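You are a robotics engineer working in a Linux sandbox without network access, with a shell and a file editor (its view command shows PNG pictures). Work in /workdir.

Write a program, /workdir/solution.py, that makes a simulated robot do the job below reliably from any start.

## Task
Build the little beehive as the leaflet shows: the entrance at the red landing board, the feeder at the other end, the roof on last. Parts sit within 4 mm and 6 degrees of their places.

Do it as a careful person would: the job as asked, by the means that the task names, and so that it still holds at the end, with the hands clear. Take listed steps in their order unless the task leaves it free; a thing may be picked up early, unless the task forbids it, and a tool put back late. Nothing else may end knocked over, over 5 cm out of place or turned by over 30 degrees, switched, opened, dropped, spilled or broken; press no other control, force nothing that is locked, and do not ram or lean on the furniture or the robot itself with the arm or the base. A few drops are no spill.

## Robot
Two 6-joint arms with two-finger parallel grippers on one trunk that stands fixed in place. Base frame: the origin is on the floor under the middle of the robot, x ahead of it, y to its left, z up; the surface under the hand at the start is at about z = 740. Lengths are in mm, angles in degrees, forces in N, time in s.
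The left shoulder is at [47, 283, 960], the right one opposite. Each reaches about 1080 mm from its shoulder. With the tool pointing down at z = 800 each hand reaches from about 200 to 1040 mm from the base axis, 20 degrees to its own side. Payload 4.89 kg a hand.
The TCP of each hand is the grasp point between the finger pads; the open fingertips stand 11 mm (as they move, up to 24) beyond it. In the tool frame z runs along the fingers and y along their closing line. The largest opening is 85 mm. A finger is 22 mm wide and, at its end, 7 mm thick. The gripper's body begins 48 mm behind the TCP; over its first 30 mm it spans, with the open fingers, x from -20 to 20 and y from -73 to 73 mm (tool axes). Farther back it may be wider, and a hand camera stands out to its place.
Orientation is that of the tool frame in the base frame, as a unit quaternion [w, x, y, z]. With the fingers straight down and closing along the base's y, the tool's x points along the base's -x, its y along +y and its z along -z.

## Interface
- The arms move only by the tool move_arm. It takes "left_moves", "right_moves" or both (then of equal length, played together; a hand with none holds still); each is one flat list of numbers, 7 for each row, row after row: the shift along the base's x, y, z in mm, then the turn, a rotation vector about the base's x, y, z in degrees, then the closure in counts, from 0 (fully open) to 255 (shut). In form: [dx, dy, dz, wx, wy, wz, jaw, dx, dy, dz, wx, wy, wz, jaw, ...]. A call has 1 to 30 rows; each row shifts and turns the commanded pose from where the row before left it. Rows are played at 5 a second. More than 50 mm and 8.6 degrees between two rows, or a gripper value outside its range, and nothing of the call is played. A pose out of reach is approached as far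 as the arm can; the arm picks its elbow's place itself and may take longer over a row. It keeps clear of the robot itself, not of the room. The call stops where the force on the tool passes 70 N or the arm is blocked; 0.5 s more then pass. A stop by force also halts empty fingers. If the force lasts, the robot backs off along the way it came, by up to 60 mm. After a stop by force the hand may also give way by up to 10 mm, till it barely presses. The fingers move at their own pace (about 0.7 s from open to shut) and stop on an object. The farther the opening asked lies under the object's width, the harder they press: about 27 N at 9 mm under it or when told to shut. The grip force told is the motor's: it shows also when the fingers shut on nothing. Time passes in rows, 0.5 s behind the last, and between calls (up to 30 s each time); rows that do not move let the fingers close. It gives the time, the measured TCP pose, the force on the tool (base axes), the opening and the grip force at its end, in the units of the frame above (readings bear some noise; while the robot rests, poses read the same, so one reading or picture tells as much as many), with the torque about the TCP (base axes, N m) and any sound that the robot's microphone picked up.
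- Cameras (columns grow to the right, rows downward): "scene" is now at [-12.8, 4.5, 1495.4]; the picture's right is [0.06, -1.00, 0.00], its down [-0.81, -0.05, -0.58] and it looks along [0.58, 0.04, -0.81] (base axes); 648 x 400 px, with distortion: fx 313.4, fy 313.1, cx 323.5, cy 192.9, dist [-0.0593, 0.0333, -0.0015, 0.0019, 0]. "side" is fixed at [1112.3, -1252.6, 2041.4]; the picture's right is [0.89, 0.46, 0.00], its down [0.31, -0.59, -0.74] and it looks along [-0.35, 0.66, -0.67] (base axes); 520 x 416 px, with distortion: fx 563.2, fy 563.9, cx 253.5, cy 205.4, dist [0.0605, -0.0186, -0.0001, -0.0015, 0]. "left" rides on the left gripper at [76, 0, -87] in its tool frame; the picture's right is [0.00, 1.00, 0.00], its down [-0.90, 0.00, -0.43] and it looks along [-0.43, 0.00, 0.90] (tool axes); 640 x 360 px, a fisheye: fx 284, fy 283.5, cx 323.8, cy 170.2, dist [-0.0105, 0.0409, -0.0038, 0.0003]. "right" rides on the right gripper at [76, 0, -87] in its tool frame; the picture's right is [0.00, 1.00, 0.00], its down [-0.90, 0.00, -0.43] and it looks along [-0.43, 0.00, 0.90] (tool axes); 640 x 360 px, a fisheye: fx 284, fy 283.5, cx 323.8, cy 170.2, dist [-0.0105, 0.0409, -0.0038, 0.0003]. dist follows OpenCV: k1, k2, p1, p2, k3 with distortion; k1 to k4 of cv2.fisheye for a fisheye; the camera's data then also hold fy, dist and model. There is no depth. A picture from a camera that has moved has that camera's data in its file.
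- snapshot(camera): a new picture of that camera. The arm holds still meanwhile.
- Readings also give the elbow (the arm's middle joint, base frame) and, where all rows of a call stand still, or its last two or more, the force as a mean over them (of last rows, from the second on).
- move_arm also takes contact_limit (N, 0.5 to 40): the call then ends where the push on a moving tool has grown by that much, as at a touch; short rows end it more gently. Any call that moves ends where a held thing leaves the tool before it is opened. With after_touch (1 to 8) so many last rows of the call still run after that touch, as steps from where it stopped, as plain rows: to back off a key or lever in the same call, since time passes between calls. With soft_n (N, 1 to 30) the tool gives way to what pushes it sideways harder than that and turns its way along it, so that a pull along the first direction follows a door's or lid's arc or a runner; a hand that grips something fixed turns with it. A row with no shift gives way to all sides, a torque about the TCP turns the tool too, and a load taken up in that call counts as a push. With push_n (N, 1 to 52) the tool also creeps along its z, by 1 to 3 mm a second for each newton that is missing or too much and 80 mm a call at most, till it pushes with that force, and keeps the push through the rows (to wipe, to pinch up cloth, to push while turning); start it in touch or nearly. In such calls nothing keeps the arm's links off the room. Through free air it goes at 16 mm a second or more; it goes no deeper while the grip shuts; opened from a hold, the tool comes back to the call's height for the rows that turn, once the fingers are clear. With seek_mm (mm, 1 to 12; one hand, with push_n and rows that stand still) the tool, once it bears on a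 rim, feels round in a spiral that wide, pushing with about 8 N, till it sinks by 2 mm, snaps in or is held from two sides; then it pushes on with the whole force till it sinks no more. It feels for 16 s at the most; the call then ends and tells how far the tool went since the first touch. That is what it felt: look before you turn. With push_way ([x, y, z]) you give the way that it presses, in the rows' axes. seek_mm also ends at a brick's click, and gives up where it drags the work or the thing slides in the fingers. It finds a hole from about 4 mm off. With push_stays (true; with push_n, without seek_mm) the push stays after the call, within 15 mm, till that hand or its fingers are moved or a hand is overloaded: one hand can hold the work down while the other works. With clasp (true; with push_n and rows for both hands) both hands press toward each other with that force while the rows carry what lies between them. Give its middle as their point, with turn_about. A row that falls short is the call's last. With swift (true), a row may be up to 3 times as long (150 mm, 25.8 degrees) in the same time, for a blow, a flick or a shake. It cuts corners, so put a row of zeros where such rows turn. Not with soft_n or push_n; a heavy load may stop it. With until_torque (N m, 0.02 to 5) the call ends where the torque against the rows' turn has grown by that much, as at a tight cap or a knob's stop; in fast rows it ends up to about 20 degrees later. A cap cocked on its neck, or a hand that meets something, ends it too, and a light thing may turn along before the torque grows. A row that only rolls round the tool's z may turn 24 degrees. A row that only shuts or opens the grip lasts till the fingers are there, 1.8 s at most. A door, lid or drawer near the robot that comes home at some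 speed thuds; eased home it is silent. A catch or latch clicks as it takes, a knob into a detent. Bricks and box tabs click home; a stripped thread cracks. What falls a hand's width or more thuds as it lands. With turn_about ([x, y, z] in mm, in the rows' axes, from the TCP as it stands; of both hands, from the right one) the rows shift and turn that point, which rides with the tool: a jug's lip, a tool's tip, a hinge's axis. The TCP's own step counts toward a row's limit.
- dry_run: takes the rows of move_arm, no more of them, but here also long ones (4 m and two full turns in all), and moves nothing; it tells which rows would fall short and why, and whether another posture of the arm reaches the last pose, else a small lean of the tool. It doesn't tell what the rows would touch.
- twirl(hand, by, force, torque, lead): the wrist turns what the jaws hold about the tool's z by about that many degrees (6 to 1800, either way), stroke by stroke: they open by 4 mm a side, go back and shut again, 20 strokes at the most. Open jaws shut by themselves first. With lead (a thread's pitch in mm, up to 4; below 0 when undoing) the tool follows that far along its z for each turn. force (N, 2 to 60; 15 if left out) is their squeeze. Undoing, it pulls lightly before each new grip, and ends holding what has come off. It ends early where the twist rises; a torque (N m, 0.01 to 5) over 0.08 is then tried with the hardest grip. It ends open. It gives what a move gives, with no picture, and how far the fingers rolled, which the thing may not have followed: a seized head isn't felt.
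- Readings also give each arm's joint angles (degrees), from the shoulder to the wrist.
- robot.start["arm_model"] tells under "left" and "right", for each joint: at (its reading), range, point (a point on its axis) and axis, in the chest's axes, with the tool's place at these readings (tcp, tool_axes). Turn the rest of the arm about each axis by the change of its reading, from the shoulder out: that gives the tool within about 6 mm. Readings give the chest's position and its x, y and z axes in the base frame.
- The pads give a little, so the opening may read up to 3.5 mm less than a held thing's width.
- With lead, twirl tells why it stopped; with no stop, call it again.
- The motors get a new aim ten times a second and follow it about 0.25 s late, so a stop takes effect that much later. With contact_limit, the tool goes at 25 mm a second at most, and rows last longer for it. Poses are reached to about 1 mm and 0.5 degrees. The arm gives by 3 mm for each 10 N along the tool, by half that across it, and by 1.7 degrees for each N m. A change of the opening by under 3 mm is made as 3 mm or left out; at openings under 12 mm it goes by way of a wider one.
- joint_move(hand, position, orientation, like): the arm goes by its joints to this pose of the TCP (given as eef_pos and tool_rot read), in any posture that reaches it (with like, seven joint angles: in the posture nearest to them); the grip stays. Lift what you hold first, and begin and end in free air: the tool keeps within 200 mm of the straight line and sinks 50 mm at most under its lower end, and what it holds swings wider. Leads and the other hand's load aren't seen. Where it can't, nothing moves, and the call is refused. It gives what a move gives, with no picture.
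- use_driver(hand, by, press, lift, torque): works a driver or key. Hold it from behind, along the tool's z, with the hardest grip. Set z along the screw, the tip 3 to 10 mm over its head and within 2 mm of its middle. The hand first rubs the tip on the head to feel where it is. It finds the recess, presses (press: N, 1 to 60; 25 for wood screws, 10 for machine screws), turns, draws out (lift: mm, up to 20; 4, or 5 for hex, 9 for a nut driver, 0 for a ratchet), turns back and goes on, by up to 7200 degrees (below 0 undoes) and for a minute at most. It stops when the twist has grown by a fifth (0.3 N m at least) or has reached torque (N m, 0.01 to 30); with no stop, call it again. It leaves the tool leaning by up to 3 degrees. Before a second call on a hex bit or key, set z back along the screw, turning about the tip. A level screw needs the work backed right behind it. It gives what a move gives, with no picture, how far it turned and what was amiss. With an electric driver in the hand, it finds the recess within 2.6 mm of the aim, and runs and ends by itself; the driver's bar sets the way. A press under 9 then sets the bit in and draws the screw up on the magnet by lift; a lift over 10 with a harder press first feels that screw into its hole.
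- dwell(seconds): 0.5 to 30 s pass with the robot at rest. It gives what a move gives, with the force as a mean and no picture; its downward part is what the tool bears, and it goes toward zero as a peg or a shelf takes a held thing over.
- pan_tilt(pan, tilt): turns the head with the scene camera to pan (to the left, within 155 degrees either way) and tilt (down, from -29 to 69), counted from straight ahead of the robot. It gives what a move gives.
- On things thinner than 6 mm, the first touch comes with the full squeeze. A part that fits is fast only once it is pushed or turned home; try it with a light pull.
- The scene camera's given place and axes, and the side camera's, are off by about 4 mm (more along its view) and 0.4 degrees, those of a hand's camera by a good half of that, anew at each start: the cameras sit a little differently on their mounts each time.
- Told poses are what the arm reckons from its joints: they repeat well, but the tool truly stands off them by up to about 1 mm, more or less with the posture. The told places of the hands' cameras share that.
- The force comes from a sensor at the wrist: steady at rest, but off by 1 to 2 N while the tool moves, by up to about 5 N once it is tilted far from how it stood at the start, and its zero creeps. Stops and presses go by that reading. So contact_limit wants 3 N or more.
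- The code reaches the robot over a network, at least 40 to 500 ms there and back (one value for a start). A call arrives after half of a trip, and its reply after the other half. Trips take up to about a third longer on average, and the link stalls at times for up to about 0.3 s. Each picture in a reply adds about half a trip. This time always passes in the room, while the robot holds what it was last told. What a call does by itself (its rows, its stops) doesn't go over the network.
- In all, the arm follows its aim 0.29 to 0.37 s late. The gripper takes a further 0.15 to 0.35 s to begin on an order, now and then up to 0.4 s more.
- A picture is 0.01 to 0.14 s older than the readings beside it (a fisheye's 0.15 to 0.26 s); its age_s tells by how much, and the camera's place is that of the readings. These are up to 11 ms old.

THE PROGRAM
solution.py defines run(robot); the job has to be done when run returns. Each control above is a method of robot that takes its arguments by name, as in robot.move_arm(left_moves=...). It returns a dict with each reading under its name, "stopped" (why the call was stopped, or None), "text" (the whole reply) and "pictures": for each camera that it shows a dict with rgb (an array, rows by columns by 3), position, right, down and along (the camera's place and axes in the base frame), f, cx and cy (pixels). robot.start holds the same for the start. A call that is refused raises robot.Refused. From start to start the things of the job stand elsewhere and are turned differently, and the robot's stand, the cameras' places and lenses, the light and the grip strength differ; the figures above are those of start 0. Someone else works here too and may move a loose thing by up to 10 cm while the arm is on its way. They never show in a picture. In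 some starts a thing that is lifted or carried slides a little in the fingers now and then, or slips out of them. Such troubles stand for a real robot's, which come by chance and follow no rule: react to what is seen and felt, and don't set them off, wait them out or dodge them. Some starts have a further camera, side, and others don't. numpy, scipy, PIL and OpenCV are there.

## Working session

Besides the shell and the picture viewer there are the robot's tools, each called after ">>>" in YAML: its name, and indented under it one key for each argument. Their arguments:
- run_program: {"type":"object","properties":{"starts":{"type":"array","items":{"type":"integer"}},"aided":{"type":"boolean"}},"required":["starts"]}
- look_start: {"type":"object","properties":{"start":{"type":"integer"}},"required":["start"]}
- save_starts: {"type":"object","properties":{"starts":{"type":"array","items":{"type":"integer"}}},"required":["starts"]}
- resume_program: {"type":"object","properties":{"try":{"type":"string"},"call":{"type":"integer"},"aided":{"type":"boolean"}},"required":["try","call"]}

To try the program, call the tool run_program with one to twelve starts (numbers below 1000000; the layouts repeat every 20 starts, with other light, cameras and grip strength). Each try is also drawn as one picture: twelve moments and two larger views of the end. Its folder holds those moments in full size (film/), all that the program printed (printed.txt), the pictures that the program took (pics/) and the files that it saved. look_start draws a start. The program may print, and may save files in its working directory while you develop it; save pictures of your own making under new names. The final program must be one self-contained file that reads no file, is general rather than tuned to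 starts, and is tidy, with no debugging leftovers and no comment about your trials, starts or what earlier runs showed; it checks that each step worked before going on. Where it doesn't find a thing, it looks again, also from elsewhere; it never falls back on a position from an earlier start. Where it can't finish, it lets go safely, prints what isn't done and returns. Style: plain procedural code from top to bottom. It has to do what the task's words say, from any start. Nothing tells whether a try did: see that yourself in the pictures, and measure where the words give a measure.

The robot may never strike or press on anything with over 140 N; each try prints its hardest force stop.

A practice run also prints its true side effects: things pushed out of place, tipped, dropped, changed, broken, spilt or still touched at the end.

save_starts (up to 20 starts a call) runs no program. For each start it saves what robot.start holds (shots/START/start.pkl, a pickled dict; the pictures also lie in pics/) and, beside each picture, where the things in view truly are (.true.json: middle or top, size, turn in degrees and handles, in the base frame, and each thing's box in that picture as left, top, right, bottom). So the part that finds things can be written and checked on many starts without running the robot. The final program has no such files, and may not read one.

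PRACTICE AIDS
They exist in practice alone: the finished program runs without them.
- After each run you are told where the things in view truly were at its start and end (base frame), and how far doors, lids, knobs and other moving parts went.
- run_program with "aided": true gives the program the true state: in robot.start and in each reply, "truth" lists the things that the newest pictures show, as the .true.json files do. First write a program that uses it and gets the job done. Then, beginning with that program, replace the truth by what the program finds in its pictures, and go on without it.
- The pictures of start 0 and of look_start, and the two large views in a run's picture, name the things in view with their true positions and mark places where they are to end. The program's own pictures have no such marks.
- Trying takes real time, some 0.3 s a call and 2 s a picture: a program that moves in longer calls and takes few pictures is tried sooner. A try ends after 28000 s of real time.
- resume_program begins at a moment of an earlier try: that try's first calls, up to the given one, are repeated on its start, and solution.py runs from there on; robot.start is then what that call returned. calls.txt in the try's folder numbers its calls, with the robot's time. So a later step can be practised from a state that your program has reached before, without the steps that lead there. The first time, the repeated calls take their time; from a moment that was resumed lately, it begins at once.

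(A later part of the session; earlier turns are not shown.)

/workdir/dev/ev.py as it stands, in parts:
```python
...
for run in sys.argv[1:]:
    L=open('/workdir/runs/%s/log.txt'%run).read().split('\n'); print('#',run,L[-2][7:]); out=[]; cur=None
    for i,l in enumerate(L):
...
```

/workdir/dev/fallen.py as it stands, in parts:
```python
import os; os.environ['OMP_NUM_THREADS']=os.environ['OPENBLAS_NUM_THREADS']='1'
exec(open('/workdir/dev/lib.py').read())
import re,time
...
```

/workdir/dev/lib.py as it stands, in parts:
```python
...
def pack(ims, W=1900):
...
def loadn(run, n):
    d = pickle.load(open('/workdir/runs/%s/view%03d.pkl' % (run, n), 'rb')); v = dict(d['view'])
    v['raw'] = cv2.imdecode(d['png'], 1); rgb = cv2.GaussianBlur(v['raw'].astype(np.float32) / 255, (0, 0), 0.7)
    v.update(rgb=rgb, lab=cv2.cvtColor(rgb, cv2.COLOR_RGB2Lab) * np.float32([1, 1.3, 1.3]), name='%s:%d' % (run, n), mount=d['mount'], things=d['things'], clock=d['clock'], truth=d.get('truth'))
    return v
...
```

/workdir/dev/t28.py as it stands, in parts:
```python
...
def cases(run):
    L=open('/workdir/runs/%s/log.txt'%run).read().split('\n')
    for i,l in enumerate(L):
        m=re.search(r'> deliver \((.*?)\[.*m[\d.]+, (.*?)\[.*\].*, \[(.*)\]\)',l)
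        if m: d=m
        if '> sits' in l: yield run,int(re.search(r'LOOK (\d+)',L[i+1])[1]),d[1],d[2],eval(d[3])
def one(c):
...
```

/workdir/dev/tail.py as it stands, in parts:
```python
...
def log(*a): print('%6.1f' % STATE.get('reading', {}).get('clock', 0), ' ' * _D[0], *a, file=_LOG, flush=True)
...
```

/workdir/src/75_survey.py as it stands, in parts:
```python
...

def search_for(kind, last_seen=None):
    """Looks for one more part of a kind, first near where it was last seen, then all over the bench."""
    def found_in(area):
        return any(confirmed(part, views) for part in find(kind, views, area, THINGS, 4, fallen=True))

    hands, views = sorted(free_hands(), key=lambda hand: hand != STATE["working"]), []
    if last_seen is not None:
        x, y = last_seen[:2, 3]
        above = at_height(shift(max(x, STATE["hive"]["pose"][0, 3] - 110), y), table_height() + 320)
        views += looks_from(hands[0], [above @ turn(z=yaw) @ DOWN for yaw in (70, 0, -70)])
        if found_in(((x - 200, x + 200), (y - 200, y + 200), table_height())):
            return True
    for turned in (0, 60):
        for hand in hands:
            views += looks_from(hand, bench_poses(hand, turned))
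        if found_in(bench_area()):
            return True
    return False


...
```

View /workdir/v/a.png

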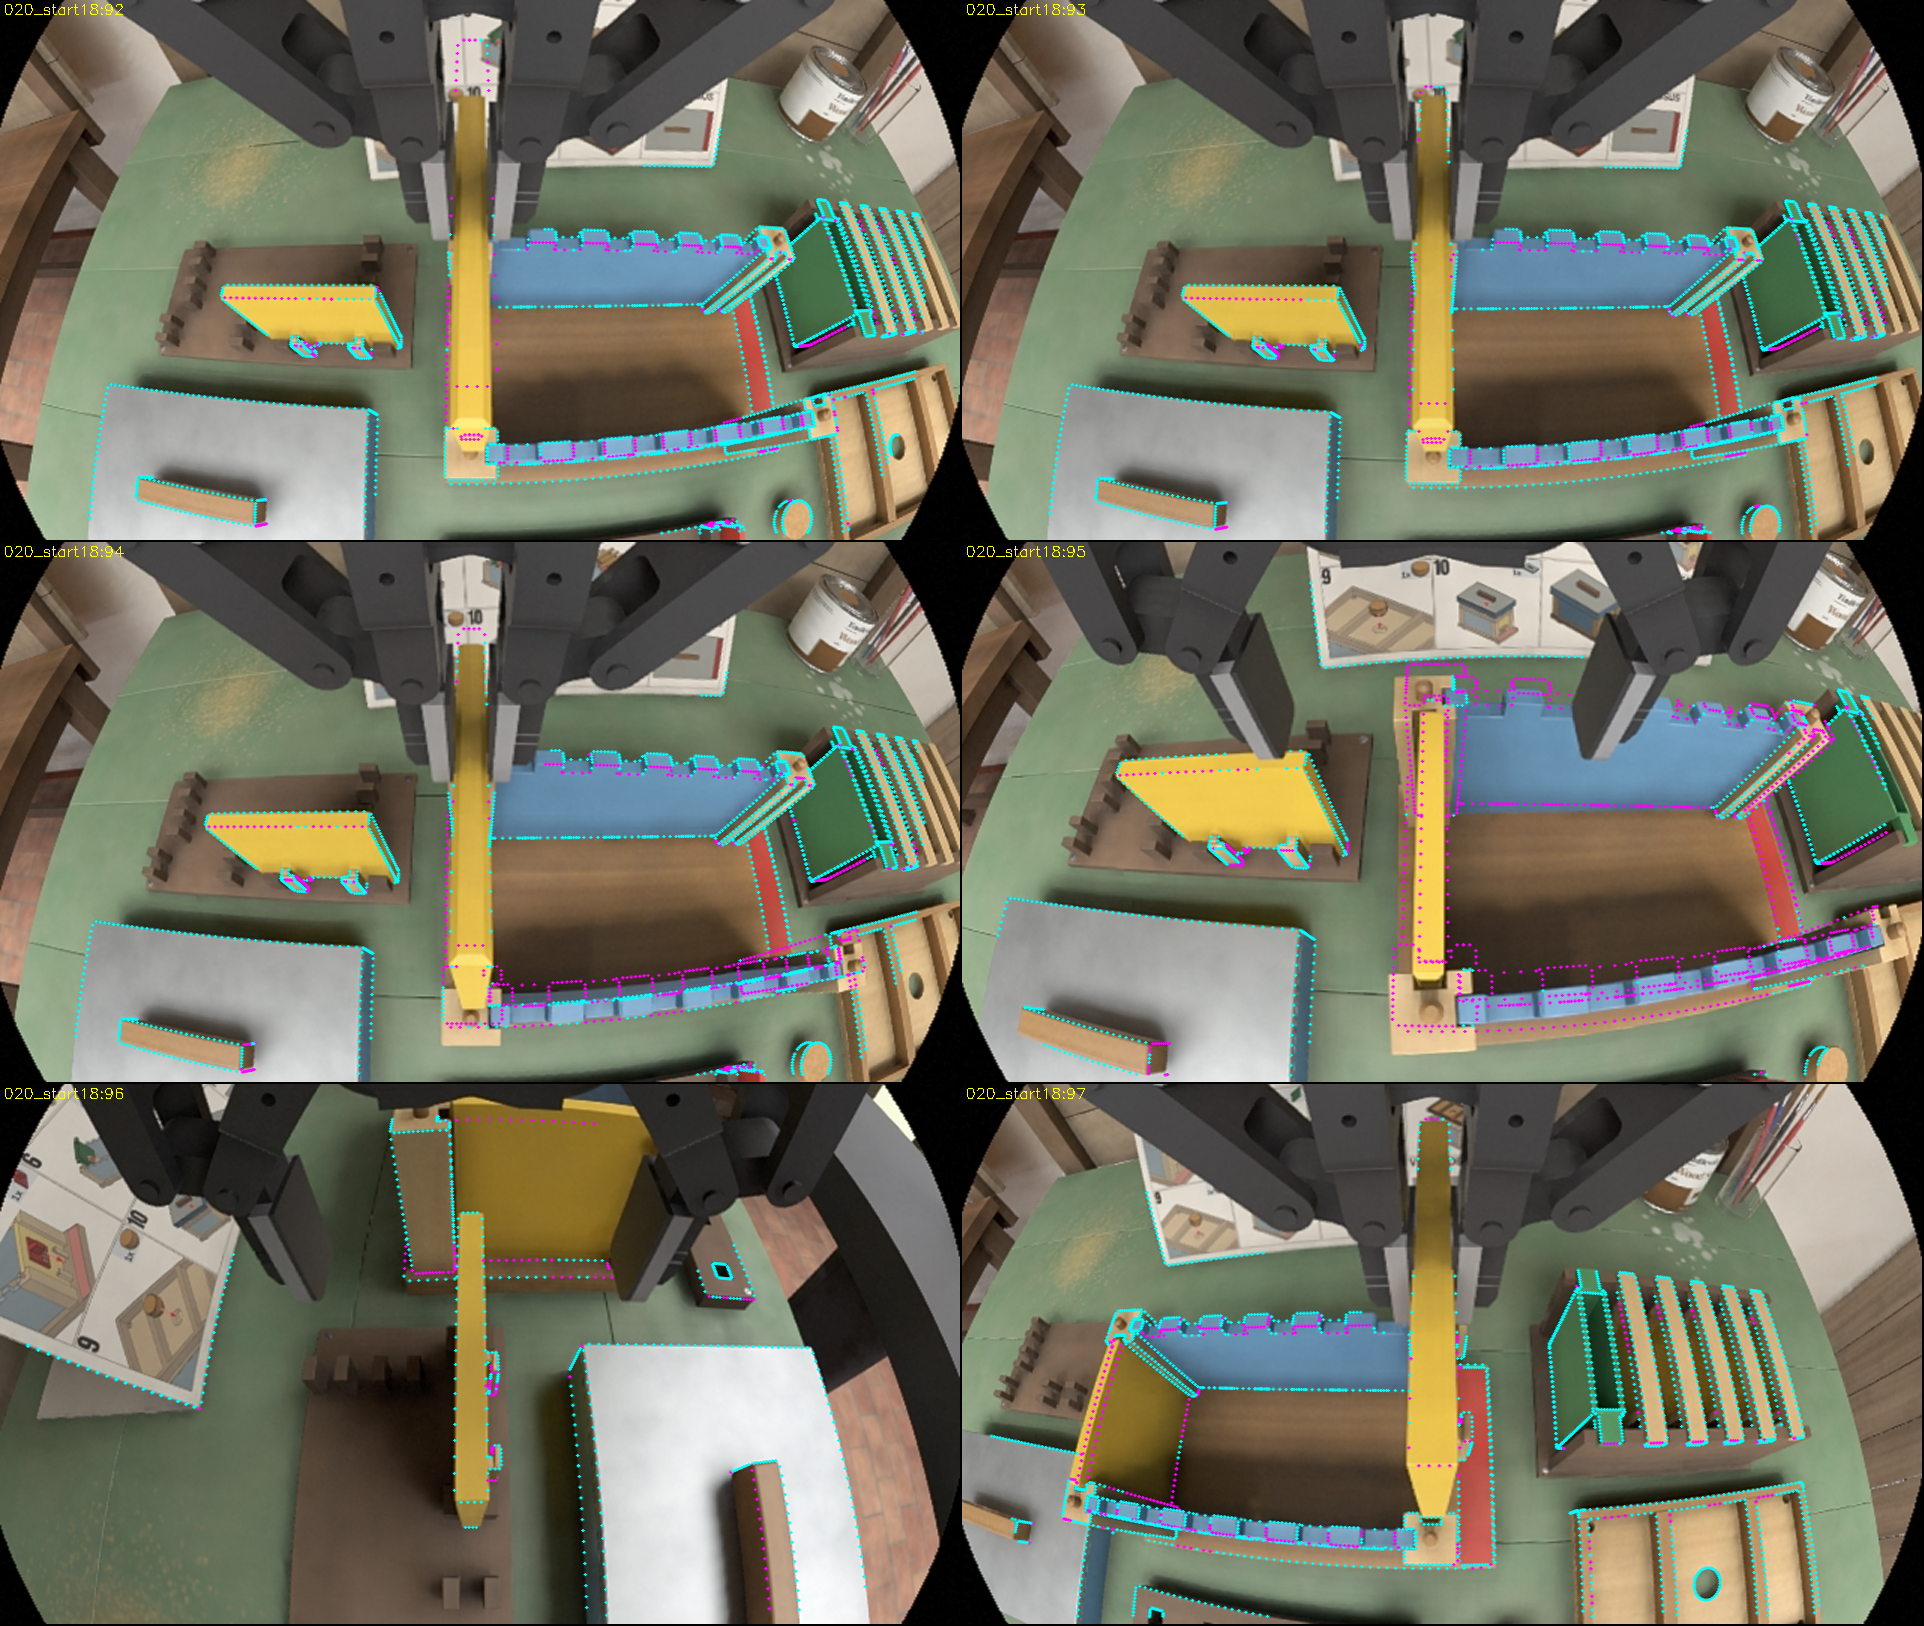

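```bash
cd /workdir; cat > dev/t36.py <<'EOF'
exec(open('/workdir/dev/lib.py').read())
import re
ims=[]
for s,name in ((4,'side'),(6,'side'),(7,'side'),(9,'side'),(11,'side'),(19,'feeder')):
    run='020_start%d'%s; L=open('/workdir/runs/%s/log.txt'%run).read().split('\n')
    i=max(k for k,l in enumerate(L) if '> search_for' in l and not 'None' in l and '[' in l.split('search_for')[1]); ns=[int(re.search(r'LOOK (\d+)',l)[1]) for l in L[i:] if 'LOOK' in l][:7]
    v=loadn(run,ns[0]); print(s,ns,[(t['centre'],t['yaw'],t['tilt'],t['foot_top_z']) for t in v['truth'] if name in t['name']])
    for n in (ns[0],ns[1],ns[2],ns[4]):
        v=loadn(run,n); im=(255*(v['raw'][::-1,::-1,::-1]/255.)**.8).astype(np.uint8).copy(); cv2.putText(im,'%d:%d'%(s,n),(63,30),0,.6,(0,255,255),2)
        ims.append(cv2.resize(im[:,60:580],None,fx=.9,fy=.9,interpolation=cv2.INTER_AREA))
cv2.imwrite('/workdir/v/a.png',pack(ims,1900))
EOF
python dev/t36.py
```

```text
4 [98, 99, 100, 101, 102, 103, 104] [([797.0, 324.0, 792.0], -90.0, 69, [768.0, 816.0]), ([567.0, 11.0, 819.0], 90.0, 0, [764.0, 874.0])]
6 [108, 109, 110, 111, 112, 113, 114] [([418.0, 11.0, 819.0], 90.0, 0, [764.0, 874.0]), ([609.0, 346.0, 768.0], -97.0, 91, [747.0, 789.0])]
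7 [107, 108, 109, 110, 111, 112, 113] [([597.0, 211.0, 805.0], -80.0, 28, [739.0, 872.0]), ([556.0, 218.0, 803.0], -90.0, 5, [748.0, 858.0])]
9 [74, 75, 76, 77, 78, 79, 80] [([569.0, 11.0, 819.0], -90.0, 0, [764.0, 874.0]), ([714.0, 316.0, 803.0], -90.0, 5, [748.0, 858.0])]
11 [113, 114, 115, 116, 117, 118, 119] [([369.0, 111.0, 819.0], 90.0, 0, [764.0, 874.0]), ([544.0, 417.0, 777.0], -97.0, 90, [772.0, 782.0])]
19 [106, 107, 108, 109, 110, 111, 112] [([727.0, -222.0, 758.0], -174.0, 83, [740.0, 775.0])]
```

View /workdir/v/a.png

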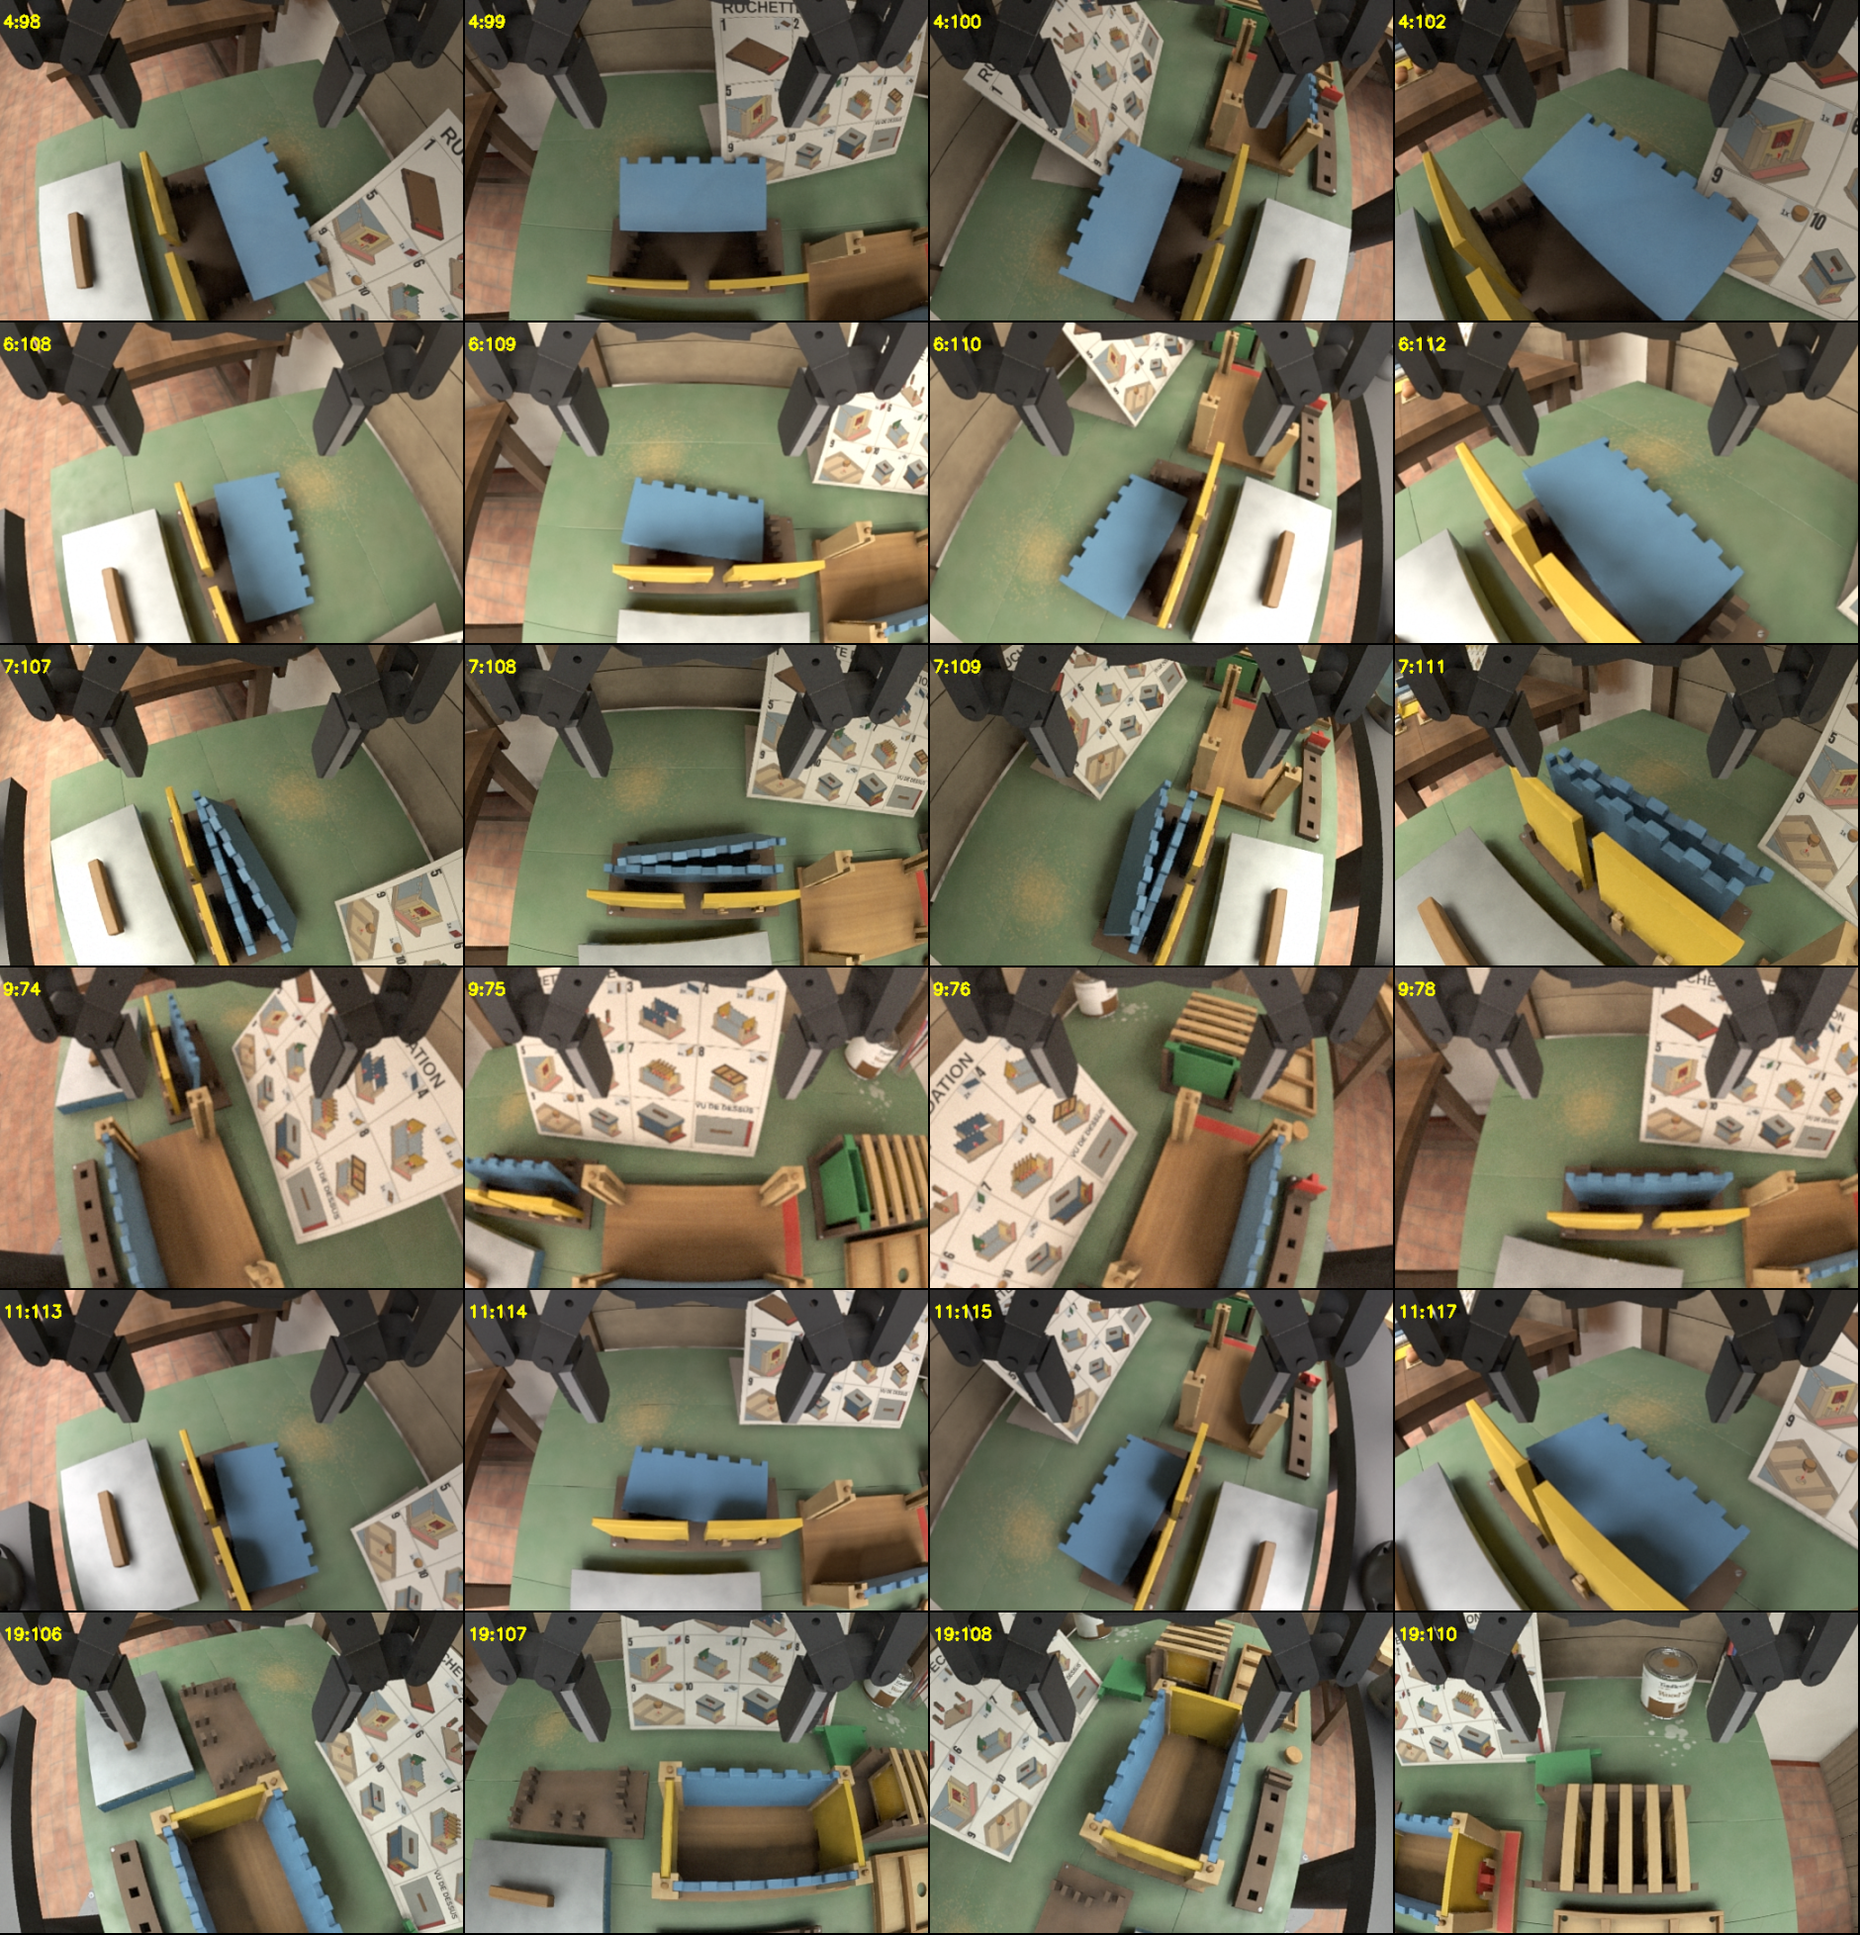

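```bash
cd /workdir; grep -h "> confirmed\|< confirmed\|< find (side" runs/020_start9/log.txt | cut -c1-170 | head -12; echo; awk '/DROP side/{f=1} f' runs/020_start7/log.txt | grep -v " fit \|best\|LOOK" | grep "confirmed\|< find\|take\|STOP" | cut -c1-200 | head -12; echo; for s in 0 3 17 18 19; do awk '/> confirmed/{c=$0} /< confirmed/{print $NF, c}' runs/020_start$s/log.txt | sed -E 's/ +[0-9.]+ +> confirmed//; s/, \(view.*//' ; done | grep -v side | cut -c1-90 | tr '\n' ';'
```

```text
  81.4   < find (side wall[751.6, 317.9, 745.8, 0.1, 0.0, 89.9]m0.37, side wall[709.9, 317.9, 745.7, 0.1, 0.1, 90.0]m0.29)
 442.7      < find (side wall[751.8, 311.3, 745.6, 0.1, -0.0, 89.8]m0.43)
 442.7      > confirmed (side wall[751.8, 311.3, 745.6, 0.1, -0.0, 89.8]m0.43, (view, view, view, view, view, view))
 491.0      < confirmed True
 627.8      < find (side wall[708.8, 316.5, 746.0, 5.4, 0.0, 90.0]m0.41)
 627.8      > confirmed (side wall[708.8, 316.5, 746.0, 5.4, 0.0, 90.0]m0.41, (view, view, view, view, view, view))
 674.4      < confirmed False
 710.4      < find (side wall[708.9, 316.6, 745.7, 5.4, -0.0, 90.0]m0.41)
 710.4      > confirmed (side wall[708.9, 316.6, 745.7, 5.4, -0.0, 90.0]m0.41, (view, view, view, view, view, view))
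 765.1      < confirmed False
 798.3    < find (side wall[708.7, 316.5, 746.1, 5.4, 0.0, 89.9]m0.39)
 798.3    > confirmed (side wall[708.7, 316.5, 746.1, 5.4, 0.0, 89.9]m0.39, (view, view, view, view, view, view))

 375.6      < find ()
 409.8      < find ()
 465.6      < find ()
 513.6   > take (left, side wall[560.9, 219.5, 746.7, -0.1, -0.2, 90.1]m0.39, grip[0.0, -0.0, 106.4, 180.0, 0.0, -0.0])
 535.7      < find (side wall[561.0, 219.1, 747.6, 5.0, -0.2, -89.9]m0.53, side wall[594.9, 220.3, 747.3, 12.7, 8.3, -80.0]m0.43)
 535.7      > confirmed (side wall[561.0, 219.1, 747.6, 5.0, -0.2, -89.9]m0.53, (view, view, view))
 566.0      < confirmed True
 566.0   < take False side wall[561.8, 218.2, 746.8, -0.1, -0.2, 90.2]m0.21
 584.3   > take (left, side wall[561.7, 219.3, 748.6, 5.5, 0.2, -89.9]m0.43, grip[-0.0, 0.0, 106.4, 180.0, 0.0, 180.0])
 595.1    . 224 l 12 cl6 [549.5, 219.4, 880.9] err [-2.3, -0.1, 26.4] [-0.0, 0.1, 0.2] F [-0.7, 1.6, 1.1] [-0.23, -0.06, -0.01] w 22.3 0.0 STOP row 5 (left hand):  row's line
 613.5      < find (side wall[561.1, 219.2, 747.5, -5.1, 0.1, 90.1]m0.53)
 613.5      > confirmed (side wall[561.1, 219.2, 747.5, -5.1, 0.1, 90.1]m0.53, (view, view, view))

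True (feeder[593.9, -225.7, 751.1, 0.0, 0.1, 180.0]m0.45;True (frame[602.1, -265.7, 754.9, -3.2, -0.2, -0.5]m0.54;False (frame[402.8, 56.7, 749.4, 4.2, -3.3, 89.0]m0.27;True (frame[601.7, -372.2, 753.1, -1.8, -0.3, -0.4]m0.58;True (crown board[405.2, -358.1, 738.4, -0.0, 0.1, 89.6]m0.51;True (cork[359.4, -265.5, 739.2, 1.6, -1.3, -150.0]m0.58;True (roof[390.9, 324.7, 738.7, 0.6, 0.0, -89.5]m0.55;True (feeder[504.7, -227.0, 751.3, 0.6, -0.1, -179.9]m0.46;True (frame[500.8, -263.4, 755.8, -2.2, 0.4, -0.3]m0.58;False (frame[237.4, 212.5, 756.5, -0.8, 3.2, -92.3]m0.38;False (frame[298.4, 38.1, 757.0, 9.1, 0.1, 89.8]m0.38;True (frame[495.8, -371.8, 752.8, 1.4, 0.2, -179.5]m0.60;True (crown board[293.0, -348.4, 739.1, 0.1, -0.1, 86.7]m0.58;True (cork[258.8, -219.2, 739.1, 3.9, 0.3, 150.0]m0.63;True (roof[328.0, 341.9, 739.3, 0.3, 0.0, -90.7]m0.57;True (feeder[548.3, -325.6, 751.2, 0.3, 0.1, 179.5]m0.52;False (frame[352.9, -86.9, 752.9, 5.8, 2.8, 90.2]m0.36;True (frame[559.0, -511.2, 752.8, 3.3, 0.3, 179.7]m0.67;False (frame[347.1, -63.4, 760.0, -10.5, 1.5, -90.4]m0.37;False (frame[288.5, -193.9, 756.6, 1.0, -0.6, -89.8]m0.27;True (frame[553.3, -398.9, 753.3, 0.7, 0.3, 179.4]m0.65;True (crown board[357.4, -469.1, 739.1, -0.0, -0.0, -93.5]m0.60;True (roof[361.1, 270.4, 739.4, 0.6, -0.0, -90.4]m0.59;True (feeder[613.1, -273.5, 750.8, -1.5, 0.9, -179.9]m0.45;False (frame[400.7, -37.3, 756.7, 7.1, -1.4, 89.2]m0.27;True (frame[596.8, -461.1, 752.9, 3.8, 0.0, 179.6]m0.60;False (frame[394.9, -11.0, 754.9, 9.8, -0.1, 90.0]m0.34;True (frame[605.5, -347.8, 752.6, -0.7, -0.2, 0.2]m0.64;True (crown board[417.1, -410.9, 738.8, 0.2, -0.1, 93.2]m0.59;True (roof[411.9, 298.4, 739.3, 0.5, 0.0, -89.5]m0.59;
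```

```bash
cd /workdir; wc -l src/*.py; cat dev/build.sh; cat src/00_head.py src/10_geometry.py src/20_models.py
```

```text
   12 src/00_head.py
  148 src/10_geometry.py
   98 src/20_models.py
   61 src/30_camera.py
  165 src/40_fit.py
   96 src/50_find.py
  135 src/55_identify.py
  225 src/60_motion.py
  108 src/70_plan.py
  165 src/75_survey.py
  249 src/80_job.py
 1462 total
#!/bin/bash
# usage: build.sh [extra files...]; with none, the final program
cd /workdir; cat src/*.py "$@" > solution.py; python -m py_compile solution.py && wc -l solution.py
"""Builds the little beehive of the leaflet.

The robot surveys the bench with its hand cameras, calibrates them on the floor board and
then fits the parts in the leaflet's order. Each part is found by its colour and outline,
measured again in the fingers, lowered under a force limit and checked in a picture.
Poses are 4 x 4 matrices in the base frame; lengths are in mm, angles in degrees.
"""
import cv2
import numpy as np
from scipy.spatial.transform import Rotation, Slerp


# ---------------------------------------------------------------- geometry

def vec(*values):
    return np.array(values, float)


def unit(v):
    return v / np.linalg.norm(v)


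def shift(x=0.0, y=0.0, z=0.0):
    pose = np.eye(4)
    pose[:3, 3] = x, y, z
    return pose


def turn(x=0.0, y=0.0, z=0.0):
    """The pose that turns by this rotation vector, in degrees."""
    pose = np.eye(4)
    pose[:3, :3] = cv2.Rodrigues(np.radians(vec(x, y, z)))[0]
    return pose


def inv(pose):
    return np.linalg.inv(pose)


def apply(pose, points):
    return np.asarray(points, float) @ pose[:3, :3].T + pose[:3, 3]


def nudge(step):
    """The pose of a small step: three shifts in mm, three turns in degrees."""
    return shift(*step[:3]) @ turn(*step[3:])


def step_of(pose):
    return np.r_[pose[:3, 3], Rotation.from_matrix(pose[:3, :3]).as_rotvec(degrees=True)]


def distance(pose, other):
    return np.linalg.norm(pose[:3, 3] - other[:3, 3])


def yaw_of(pose):
    return np.degrees(np.arctan2(pose[1, 0], pose[0, 0]))


def lean_of(pose):
    return np.degrees(np.arccos(np.clip(pose[2, 2], -1, 1)))


def upright(pose):
    return shift(*pose[:3, 3]) @ turn(z=yaw_of(pose))


def wrap(angle):
    return (angle + 180) % 360 - 180


def box(x0, x1, y0, y1, z0, z1):
    return [sorted((x0, x1)), sorted((y0, y1)), sorted((z0, z1))]


def slab(width, depth, z0, z1, x=0.0, y=0.0):
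    return box(x - width / 2, x + width / 2, y - depth / 2, y + depth / 2, z0, z1)


def depth_outside(boxes, points):
    """How far each point lies from the nearest box; below 0 inside one."""
    gap = np.maximum(boxes[:, :, 0] - points[:, None], points[:, None] - boxes[:, :, 1])
    return (np.linalg.norm(np.maximum(gap, 0), axis=2) + np.minimum(gap.max(2), 0)).min(1)


def first_hit(boxes, starts, rays):
    """How far each ray goes until it enters a box; infinite if it meets none."""
    rays = np.where(np.abs(rays) < 1e-9, 1e-9, rays)[..., None, :]
    near = (boxes[:, :, 0] + 0.1 - starts[..., None, :]) / rays
    far = (boxes[:, :, 1] - 0.1 - starts[..., None, :]) / rays
    enter = np.maximum(np.minimum(near, far).max(-1), 0)
    return np.where(enter < np.maximum(near, far).min(-1), enter, np.inf).min(-1)


def separation(pose, boxes, other_pose, other_boxes, sweep):
    """The least gap between two sets of boxes while the first moves by the sweep; below 0 if they overlap."""
    own, other = pose[:3, :3].T, other_pose[:3, :3].T
    axes = np.vstack([own, other, np.cross(np.vstack([own, sweep])[:, None], np.vstack([own, other])).reshape(-1, 3)])
    length = np.linalg.norm(axes, axis=1)
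    axes = (axes[length > 0.02] / length[length > 0.02, None]).T
    middles = (apply(pose, boxes.mean(2)) + sweep / 2) @ axes
    radii = np.ptp(boxes, axis=2) @ np.abs(own @ axes) / 2 + np.abs(sweep @ axes) / 2
    other_middles = apply(other_pose, other_boxes.mean(2)) @ axes
    other_radii = np.ptp(other_boxes, axis=2) @ np.abs(other @ axes) / 2
    return (np.abs(middles[:, None] - other_middles) - radii[:, None] - other_radii).max(2).min()


def line(a, b, spacing=2.5):
    """Rows of point and direction along a straight edge."""
    a, b = vec(*a), vec(*b)
    length = np.linalg.norm(b - a)
    count = int(np.clip(round(length / spacing), 1, 8 + length / 8))
    along = (np.arange(count) + 0.5) / count
    if length > 6:
        along = (1 + along * (length - 2)) / length
    return np.c_[a + along[:, None] * (b - a), np.tile((b - a) / length, (count, 1))]


def outline(width, depth, z, x=0.0, y=0.0, spacing=2.5):
    corners = [(x + i * width / 2, y + j * depth / 2, z) for i, j in ((1, 1), (-1, 1), (-1, -1), (1, -1))]
    return np.vstack([line(corners[i - 1], corners[i], spacing) for i in range(4)])


def circle(radius, z, x=0.0, y=0.0):
    a = np.linspace(0, 2 * np.pi, int(8 + 2 * radius), endpoint=False)
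    return np.c_[x + radius * np.cos(a), y + radius * np.sin(a), z + 0 * a, -np.sin(a), np.cos(a), 0 * a]


def box_edges(boxes):
    """Samples of the convex edges of a union of boxes."""
    found = []
    for limits in boxes:
        for axis in range(3):
            a, b = (axis + 1) % 3, (axis + 2) % 3
            for i, j in ((0, 0), (0, 1), (1, 0), (1, 1)):
                ends = limits.T.copy()
                ends[:, a], ends[:, b] = limits[a, i], limits[b, j]
                edge = line(*ends)
                filled = 0
                for da, db in ((1, 1), (1, -1), (-1, 1), (-1, -1)):
                    probe = edge[:, :3].copy()
                    probe[:, a] += 0.2 * da
                    probe[:, b] += 0.2 * db
                    filled = filled + (depth_outside(boxes, probe) <= 0)
                found.append(edge[filled == 1])
    return np.vstack(found)


def disc(radius, z0, z1):
    """Boxes that together come close to an upright cylinder."""
    return [slab(2 * radius * a, 2 * radius * b, z0, z1) for a, b in ((0.97, 0.45), (0.77, 0.77), (0.45, 0.97))]


def shape(boxes, marks=(), plain=()):
    """A model: boxes with their edges, further edges (marks), and boxes without edges (plain)."""
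    edges = [box_edges(np.array(boxes, float))] if len(boxes) else []
    return {"boxes": np.array(list(boxes) + list(plain), float), "edges": np.vstack([np.zeros((0, 6))] + edges + list(marks))}


# ---------------------------------------------------------------- the kit and the hand
# The hive's frame lies on the floor board, midway between the mortises, x toward the entrance.
# Each part's frame lies at the middle of its foot, x along its length and z up.

FLOOR_HEIGHT = 24.0
HALF_LENGTH, HALF_WIDTH = 118.0, 67.0  # from the hive's middle to a post's
WALL_HEIGHT = 110.0
NOTCHES = (-90.0, -54.0, -18.0, 18.0, 54.0, 90.0)
NOTCH_DEPTH = 9.5
CORNERS = ((1, 1), (-1, 1), (-1, -1), (1, -1))
MORTISES = [outline(14.6, 14.6, 0, i * HALF_LENGTH, j * HALF_WIDTH, 1.5) for i, j in CORNERS]

RAILS = [box(s * 20, s * 32, -15, -11, 0, 32) for s in (-1, 1)] + [box(s * 26, s * 32, -11, -5, 0, 32) for s in (-1, 1)]
POST_SLOTS = (-33.0, -91.0, -149.0, -207.0)  # from the slide's holder

MODELS = {
    "floor": shape([], MORTISES + [outline(305.5, 174, 0, 14.75), outline(26.5, 169, 0, 153.1)],
                   [slab(305.5, 174, -FLOOR_HEIGHT, 0, 14.75)]),
    "landing board": shape([slab(26.5, 169, -1, 0)]),
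    "post": shape([box(-8, 14, -8, 14, 0, 110), box(-14, -8, 5.5, 14, 0, 110), box(5.5, 14, -14, -8, 0, 110),
                   box(-14, -5.5, -14, -5.5, 0, 110)], plain=[slab(14, 14, -16, 0), slab(7, 7, 110, 119)]),
    "post's ends": shape([slab(14, 14, -16, 0)], [circle(4, 119)], [slab(28, 28, 0, 110)]),
    "side wall": shape([slab(219, 10, 0, WALL_HEIGHT - NOTCH_DEPTH)]
                       + [slab(18.3, 10, 0, WALL_HEIGHT, x) for x in (-72, -36, 0, 36, 72)]
                       + [box(s * 98.8, s * 109.5, -5, 5, 0, WALL_HEIGHT) for s in (-1, 1)]),
    "plain wall": shape([slab(117, 10, 0, WALL_HEIGHT)]),
    "entrance wall": shape([slab(117, 10, 11, WALL_HEIGHT)]
                           + [box(s * 17, s * 58.5, -5, 5, 0, 11) for s in (-1, 1)] + RAILS),
    "rails": shape(RAILS, plain=[slab(117, 10, 0, WALL_HEIGHT)]),
    "slide": shape([slab(50, 4.5, 0, 46), box(-7, 7, -19.5, -2, 26.5, 46)]),
    "feeder": shape([slab(102, 3, 0, 94, 0, s * 10.5) for s in (-1, 1)] + [slab(3, 24, 0, 94, s * 49.5) for s in (-1, 1)]
                    + [slab(102, 24, 0, 3)] + [box(s * 51, s * 72, -8, 8, 85, 94) for s in (-1, 1)]),
    "frame": shape([slab(144, 16, 83, 92)],
                   plain=[slab(102, 12, 0, 6), slab(89, 2, 6, 83)] + [slab(7, 15, 6, 83, s * 47.5) for s in (-1, 1)]),
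    "crown board": shape([slab(264, 162, 0, 8)] + [slab(264, 8, 8, 24, 0, s * 77) for s in (-1, 1)]
                         + [slab(8, 162, 8, 24, s * 128) for s in (-1, 1)]
                         + [slab(14, 146, 8, 24, s * 52) for s in (-1, 1)], [circle(15.2, 8)]),
    "cork": shape([], [circle(18.9, 21.2), circle(18.9, 8.8)], disc(18, 9, 21) + disc(14, 0, 9)),
    "roof": shape([slab(281.5, 179.5, 0, 36.5), slab(120, 20, 36.5, 58.5)]),
    "post rack": shape([box(s * 3, s * 11, -24, 24, 0, 20) for s in (-1, 1)],
                       [outline(14.6, 14.6, 0, x, 0, 1.5) for x in POST_SLOTS] + [outline(261, 48, 0, -102.5)],
                       [slab(261, 48, -18, 0, -102.5)]),
    "rack": shape([]),
    "leaflet": shape([slab(421, 2, 0, 297)]),
    "leaflet's foot": shape([], [line((-210, -1, 0), (210, -1, 0))], [slab(421, 2, 0, 30)]),
    "shoulder": shape([], plain=[box(-200, 60, -60, 60, -60, 250)]),
    "table": shape([], plain=[slab(3000, 3000, -40, 0)]),
}

# For each kind of part: how many there are, its colour, the heights of its foot over the table in its rack
# or standing free, and the rack's boxes around it.
KINDS = {
    "post": (4, "wood", (18,), []),
    "side wall": (2, "blue", (8,), [slab(278, 46, -8, 0)] + [slab(16, 28, 0, 32, s * 98) for s in (-1, 1)]),
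    "plain wall": (1, "yellow", (8,), [slab(140, 46, -8, 0)] + [slab(16, 28, 0, 32, s * 47) for s in (-1, 1)]),
    "entrance wall": (1, "yellow", (8,), [slab(140, 46, -8, 0)] + [slab(16, 28, 0, 32, s * 47) for s in (-1, 1)]),
    "frame": (5, "wood", (14,), [slab(10, 108, -14, 91, s * 67) for s in (-1, 1)]),
    "feeder": (1, "green", (12, 0), []),
    "crown board": (1, "wood", (0,), []),
    "roof": (1, "grey", (0,), []),
    "cork": (1, "wood", (0,), []),
    "slide": (1, "red", (18,), []),
}

# Turns, across and along the part, by which it may lean or lie.
TILTS = {"post": ((25, 0), (78, 0), (90, 0), (102, 0)), "side wall": ((12, 0), (28, 0), (70, 0), (90, 0), (110, 0)),
         "plain wall": ((12, 0), (28, 0), (0, 14), (0, 28)), "slide": ((56.6, 0), (38, 0), (20, 0))}

HAND_BODY = ([box(-20, 20, -40, 40, -95, -54), box(-57, -30, -20, 20, -114, -70)] + disc(40, -200, -82)
             + disc(55, -300, -190))
HAND_CAMERA = [box(58, 94, -16, 16, -106, -72), box(30, 70, -12, 12, -114, -94)]


def tip_reach(opening):
    """How far the fingertips stand beyond the TCP at this opening."""
    swing = 5.8 + opening / 2
    return -32.6 + np.sqrt(57.0 ** 2 - (swing - 12.0) ** 2)


def finger_boxes(opening):
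    half, tip = opening / 2, tip_reach(opening)
    boxes = []
    for s in (-1, 1):
        boxes += [box(-11, 11, s * half, s * (half + 7.5), tip - 37.5, tip),
                  box(-11, 11, s * half, s * (half + 14), tip - 50, tip - 6.5),
                  box(-14, 14, s * half, s * (half + 32), tip - 55, tip - 36)]
        for part in np.linspace(0, 0.75, 4):
            inner = max(half * (1 - part - 0.25), min(half, 8))
            outer = (half + 32) + (part + 0.25) * (max(half + 32, 66) - half - 32)
            low = tip - 52
            boxes.append(box(-20, 20, s * inner, s * outer, low + (-75 - low) * (part + 0.25), low + (-75 - low) * part))
    return boxes


def hand_boxes(opening):
    return np.array(finger_boxes(opening) + HAND_BODY + HAND_CAMERA, float)
```

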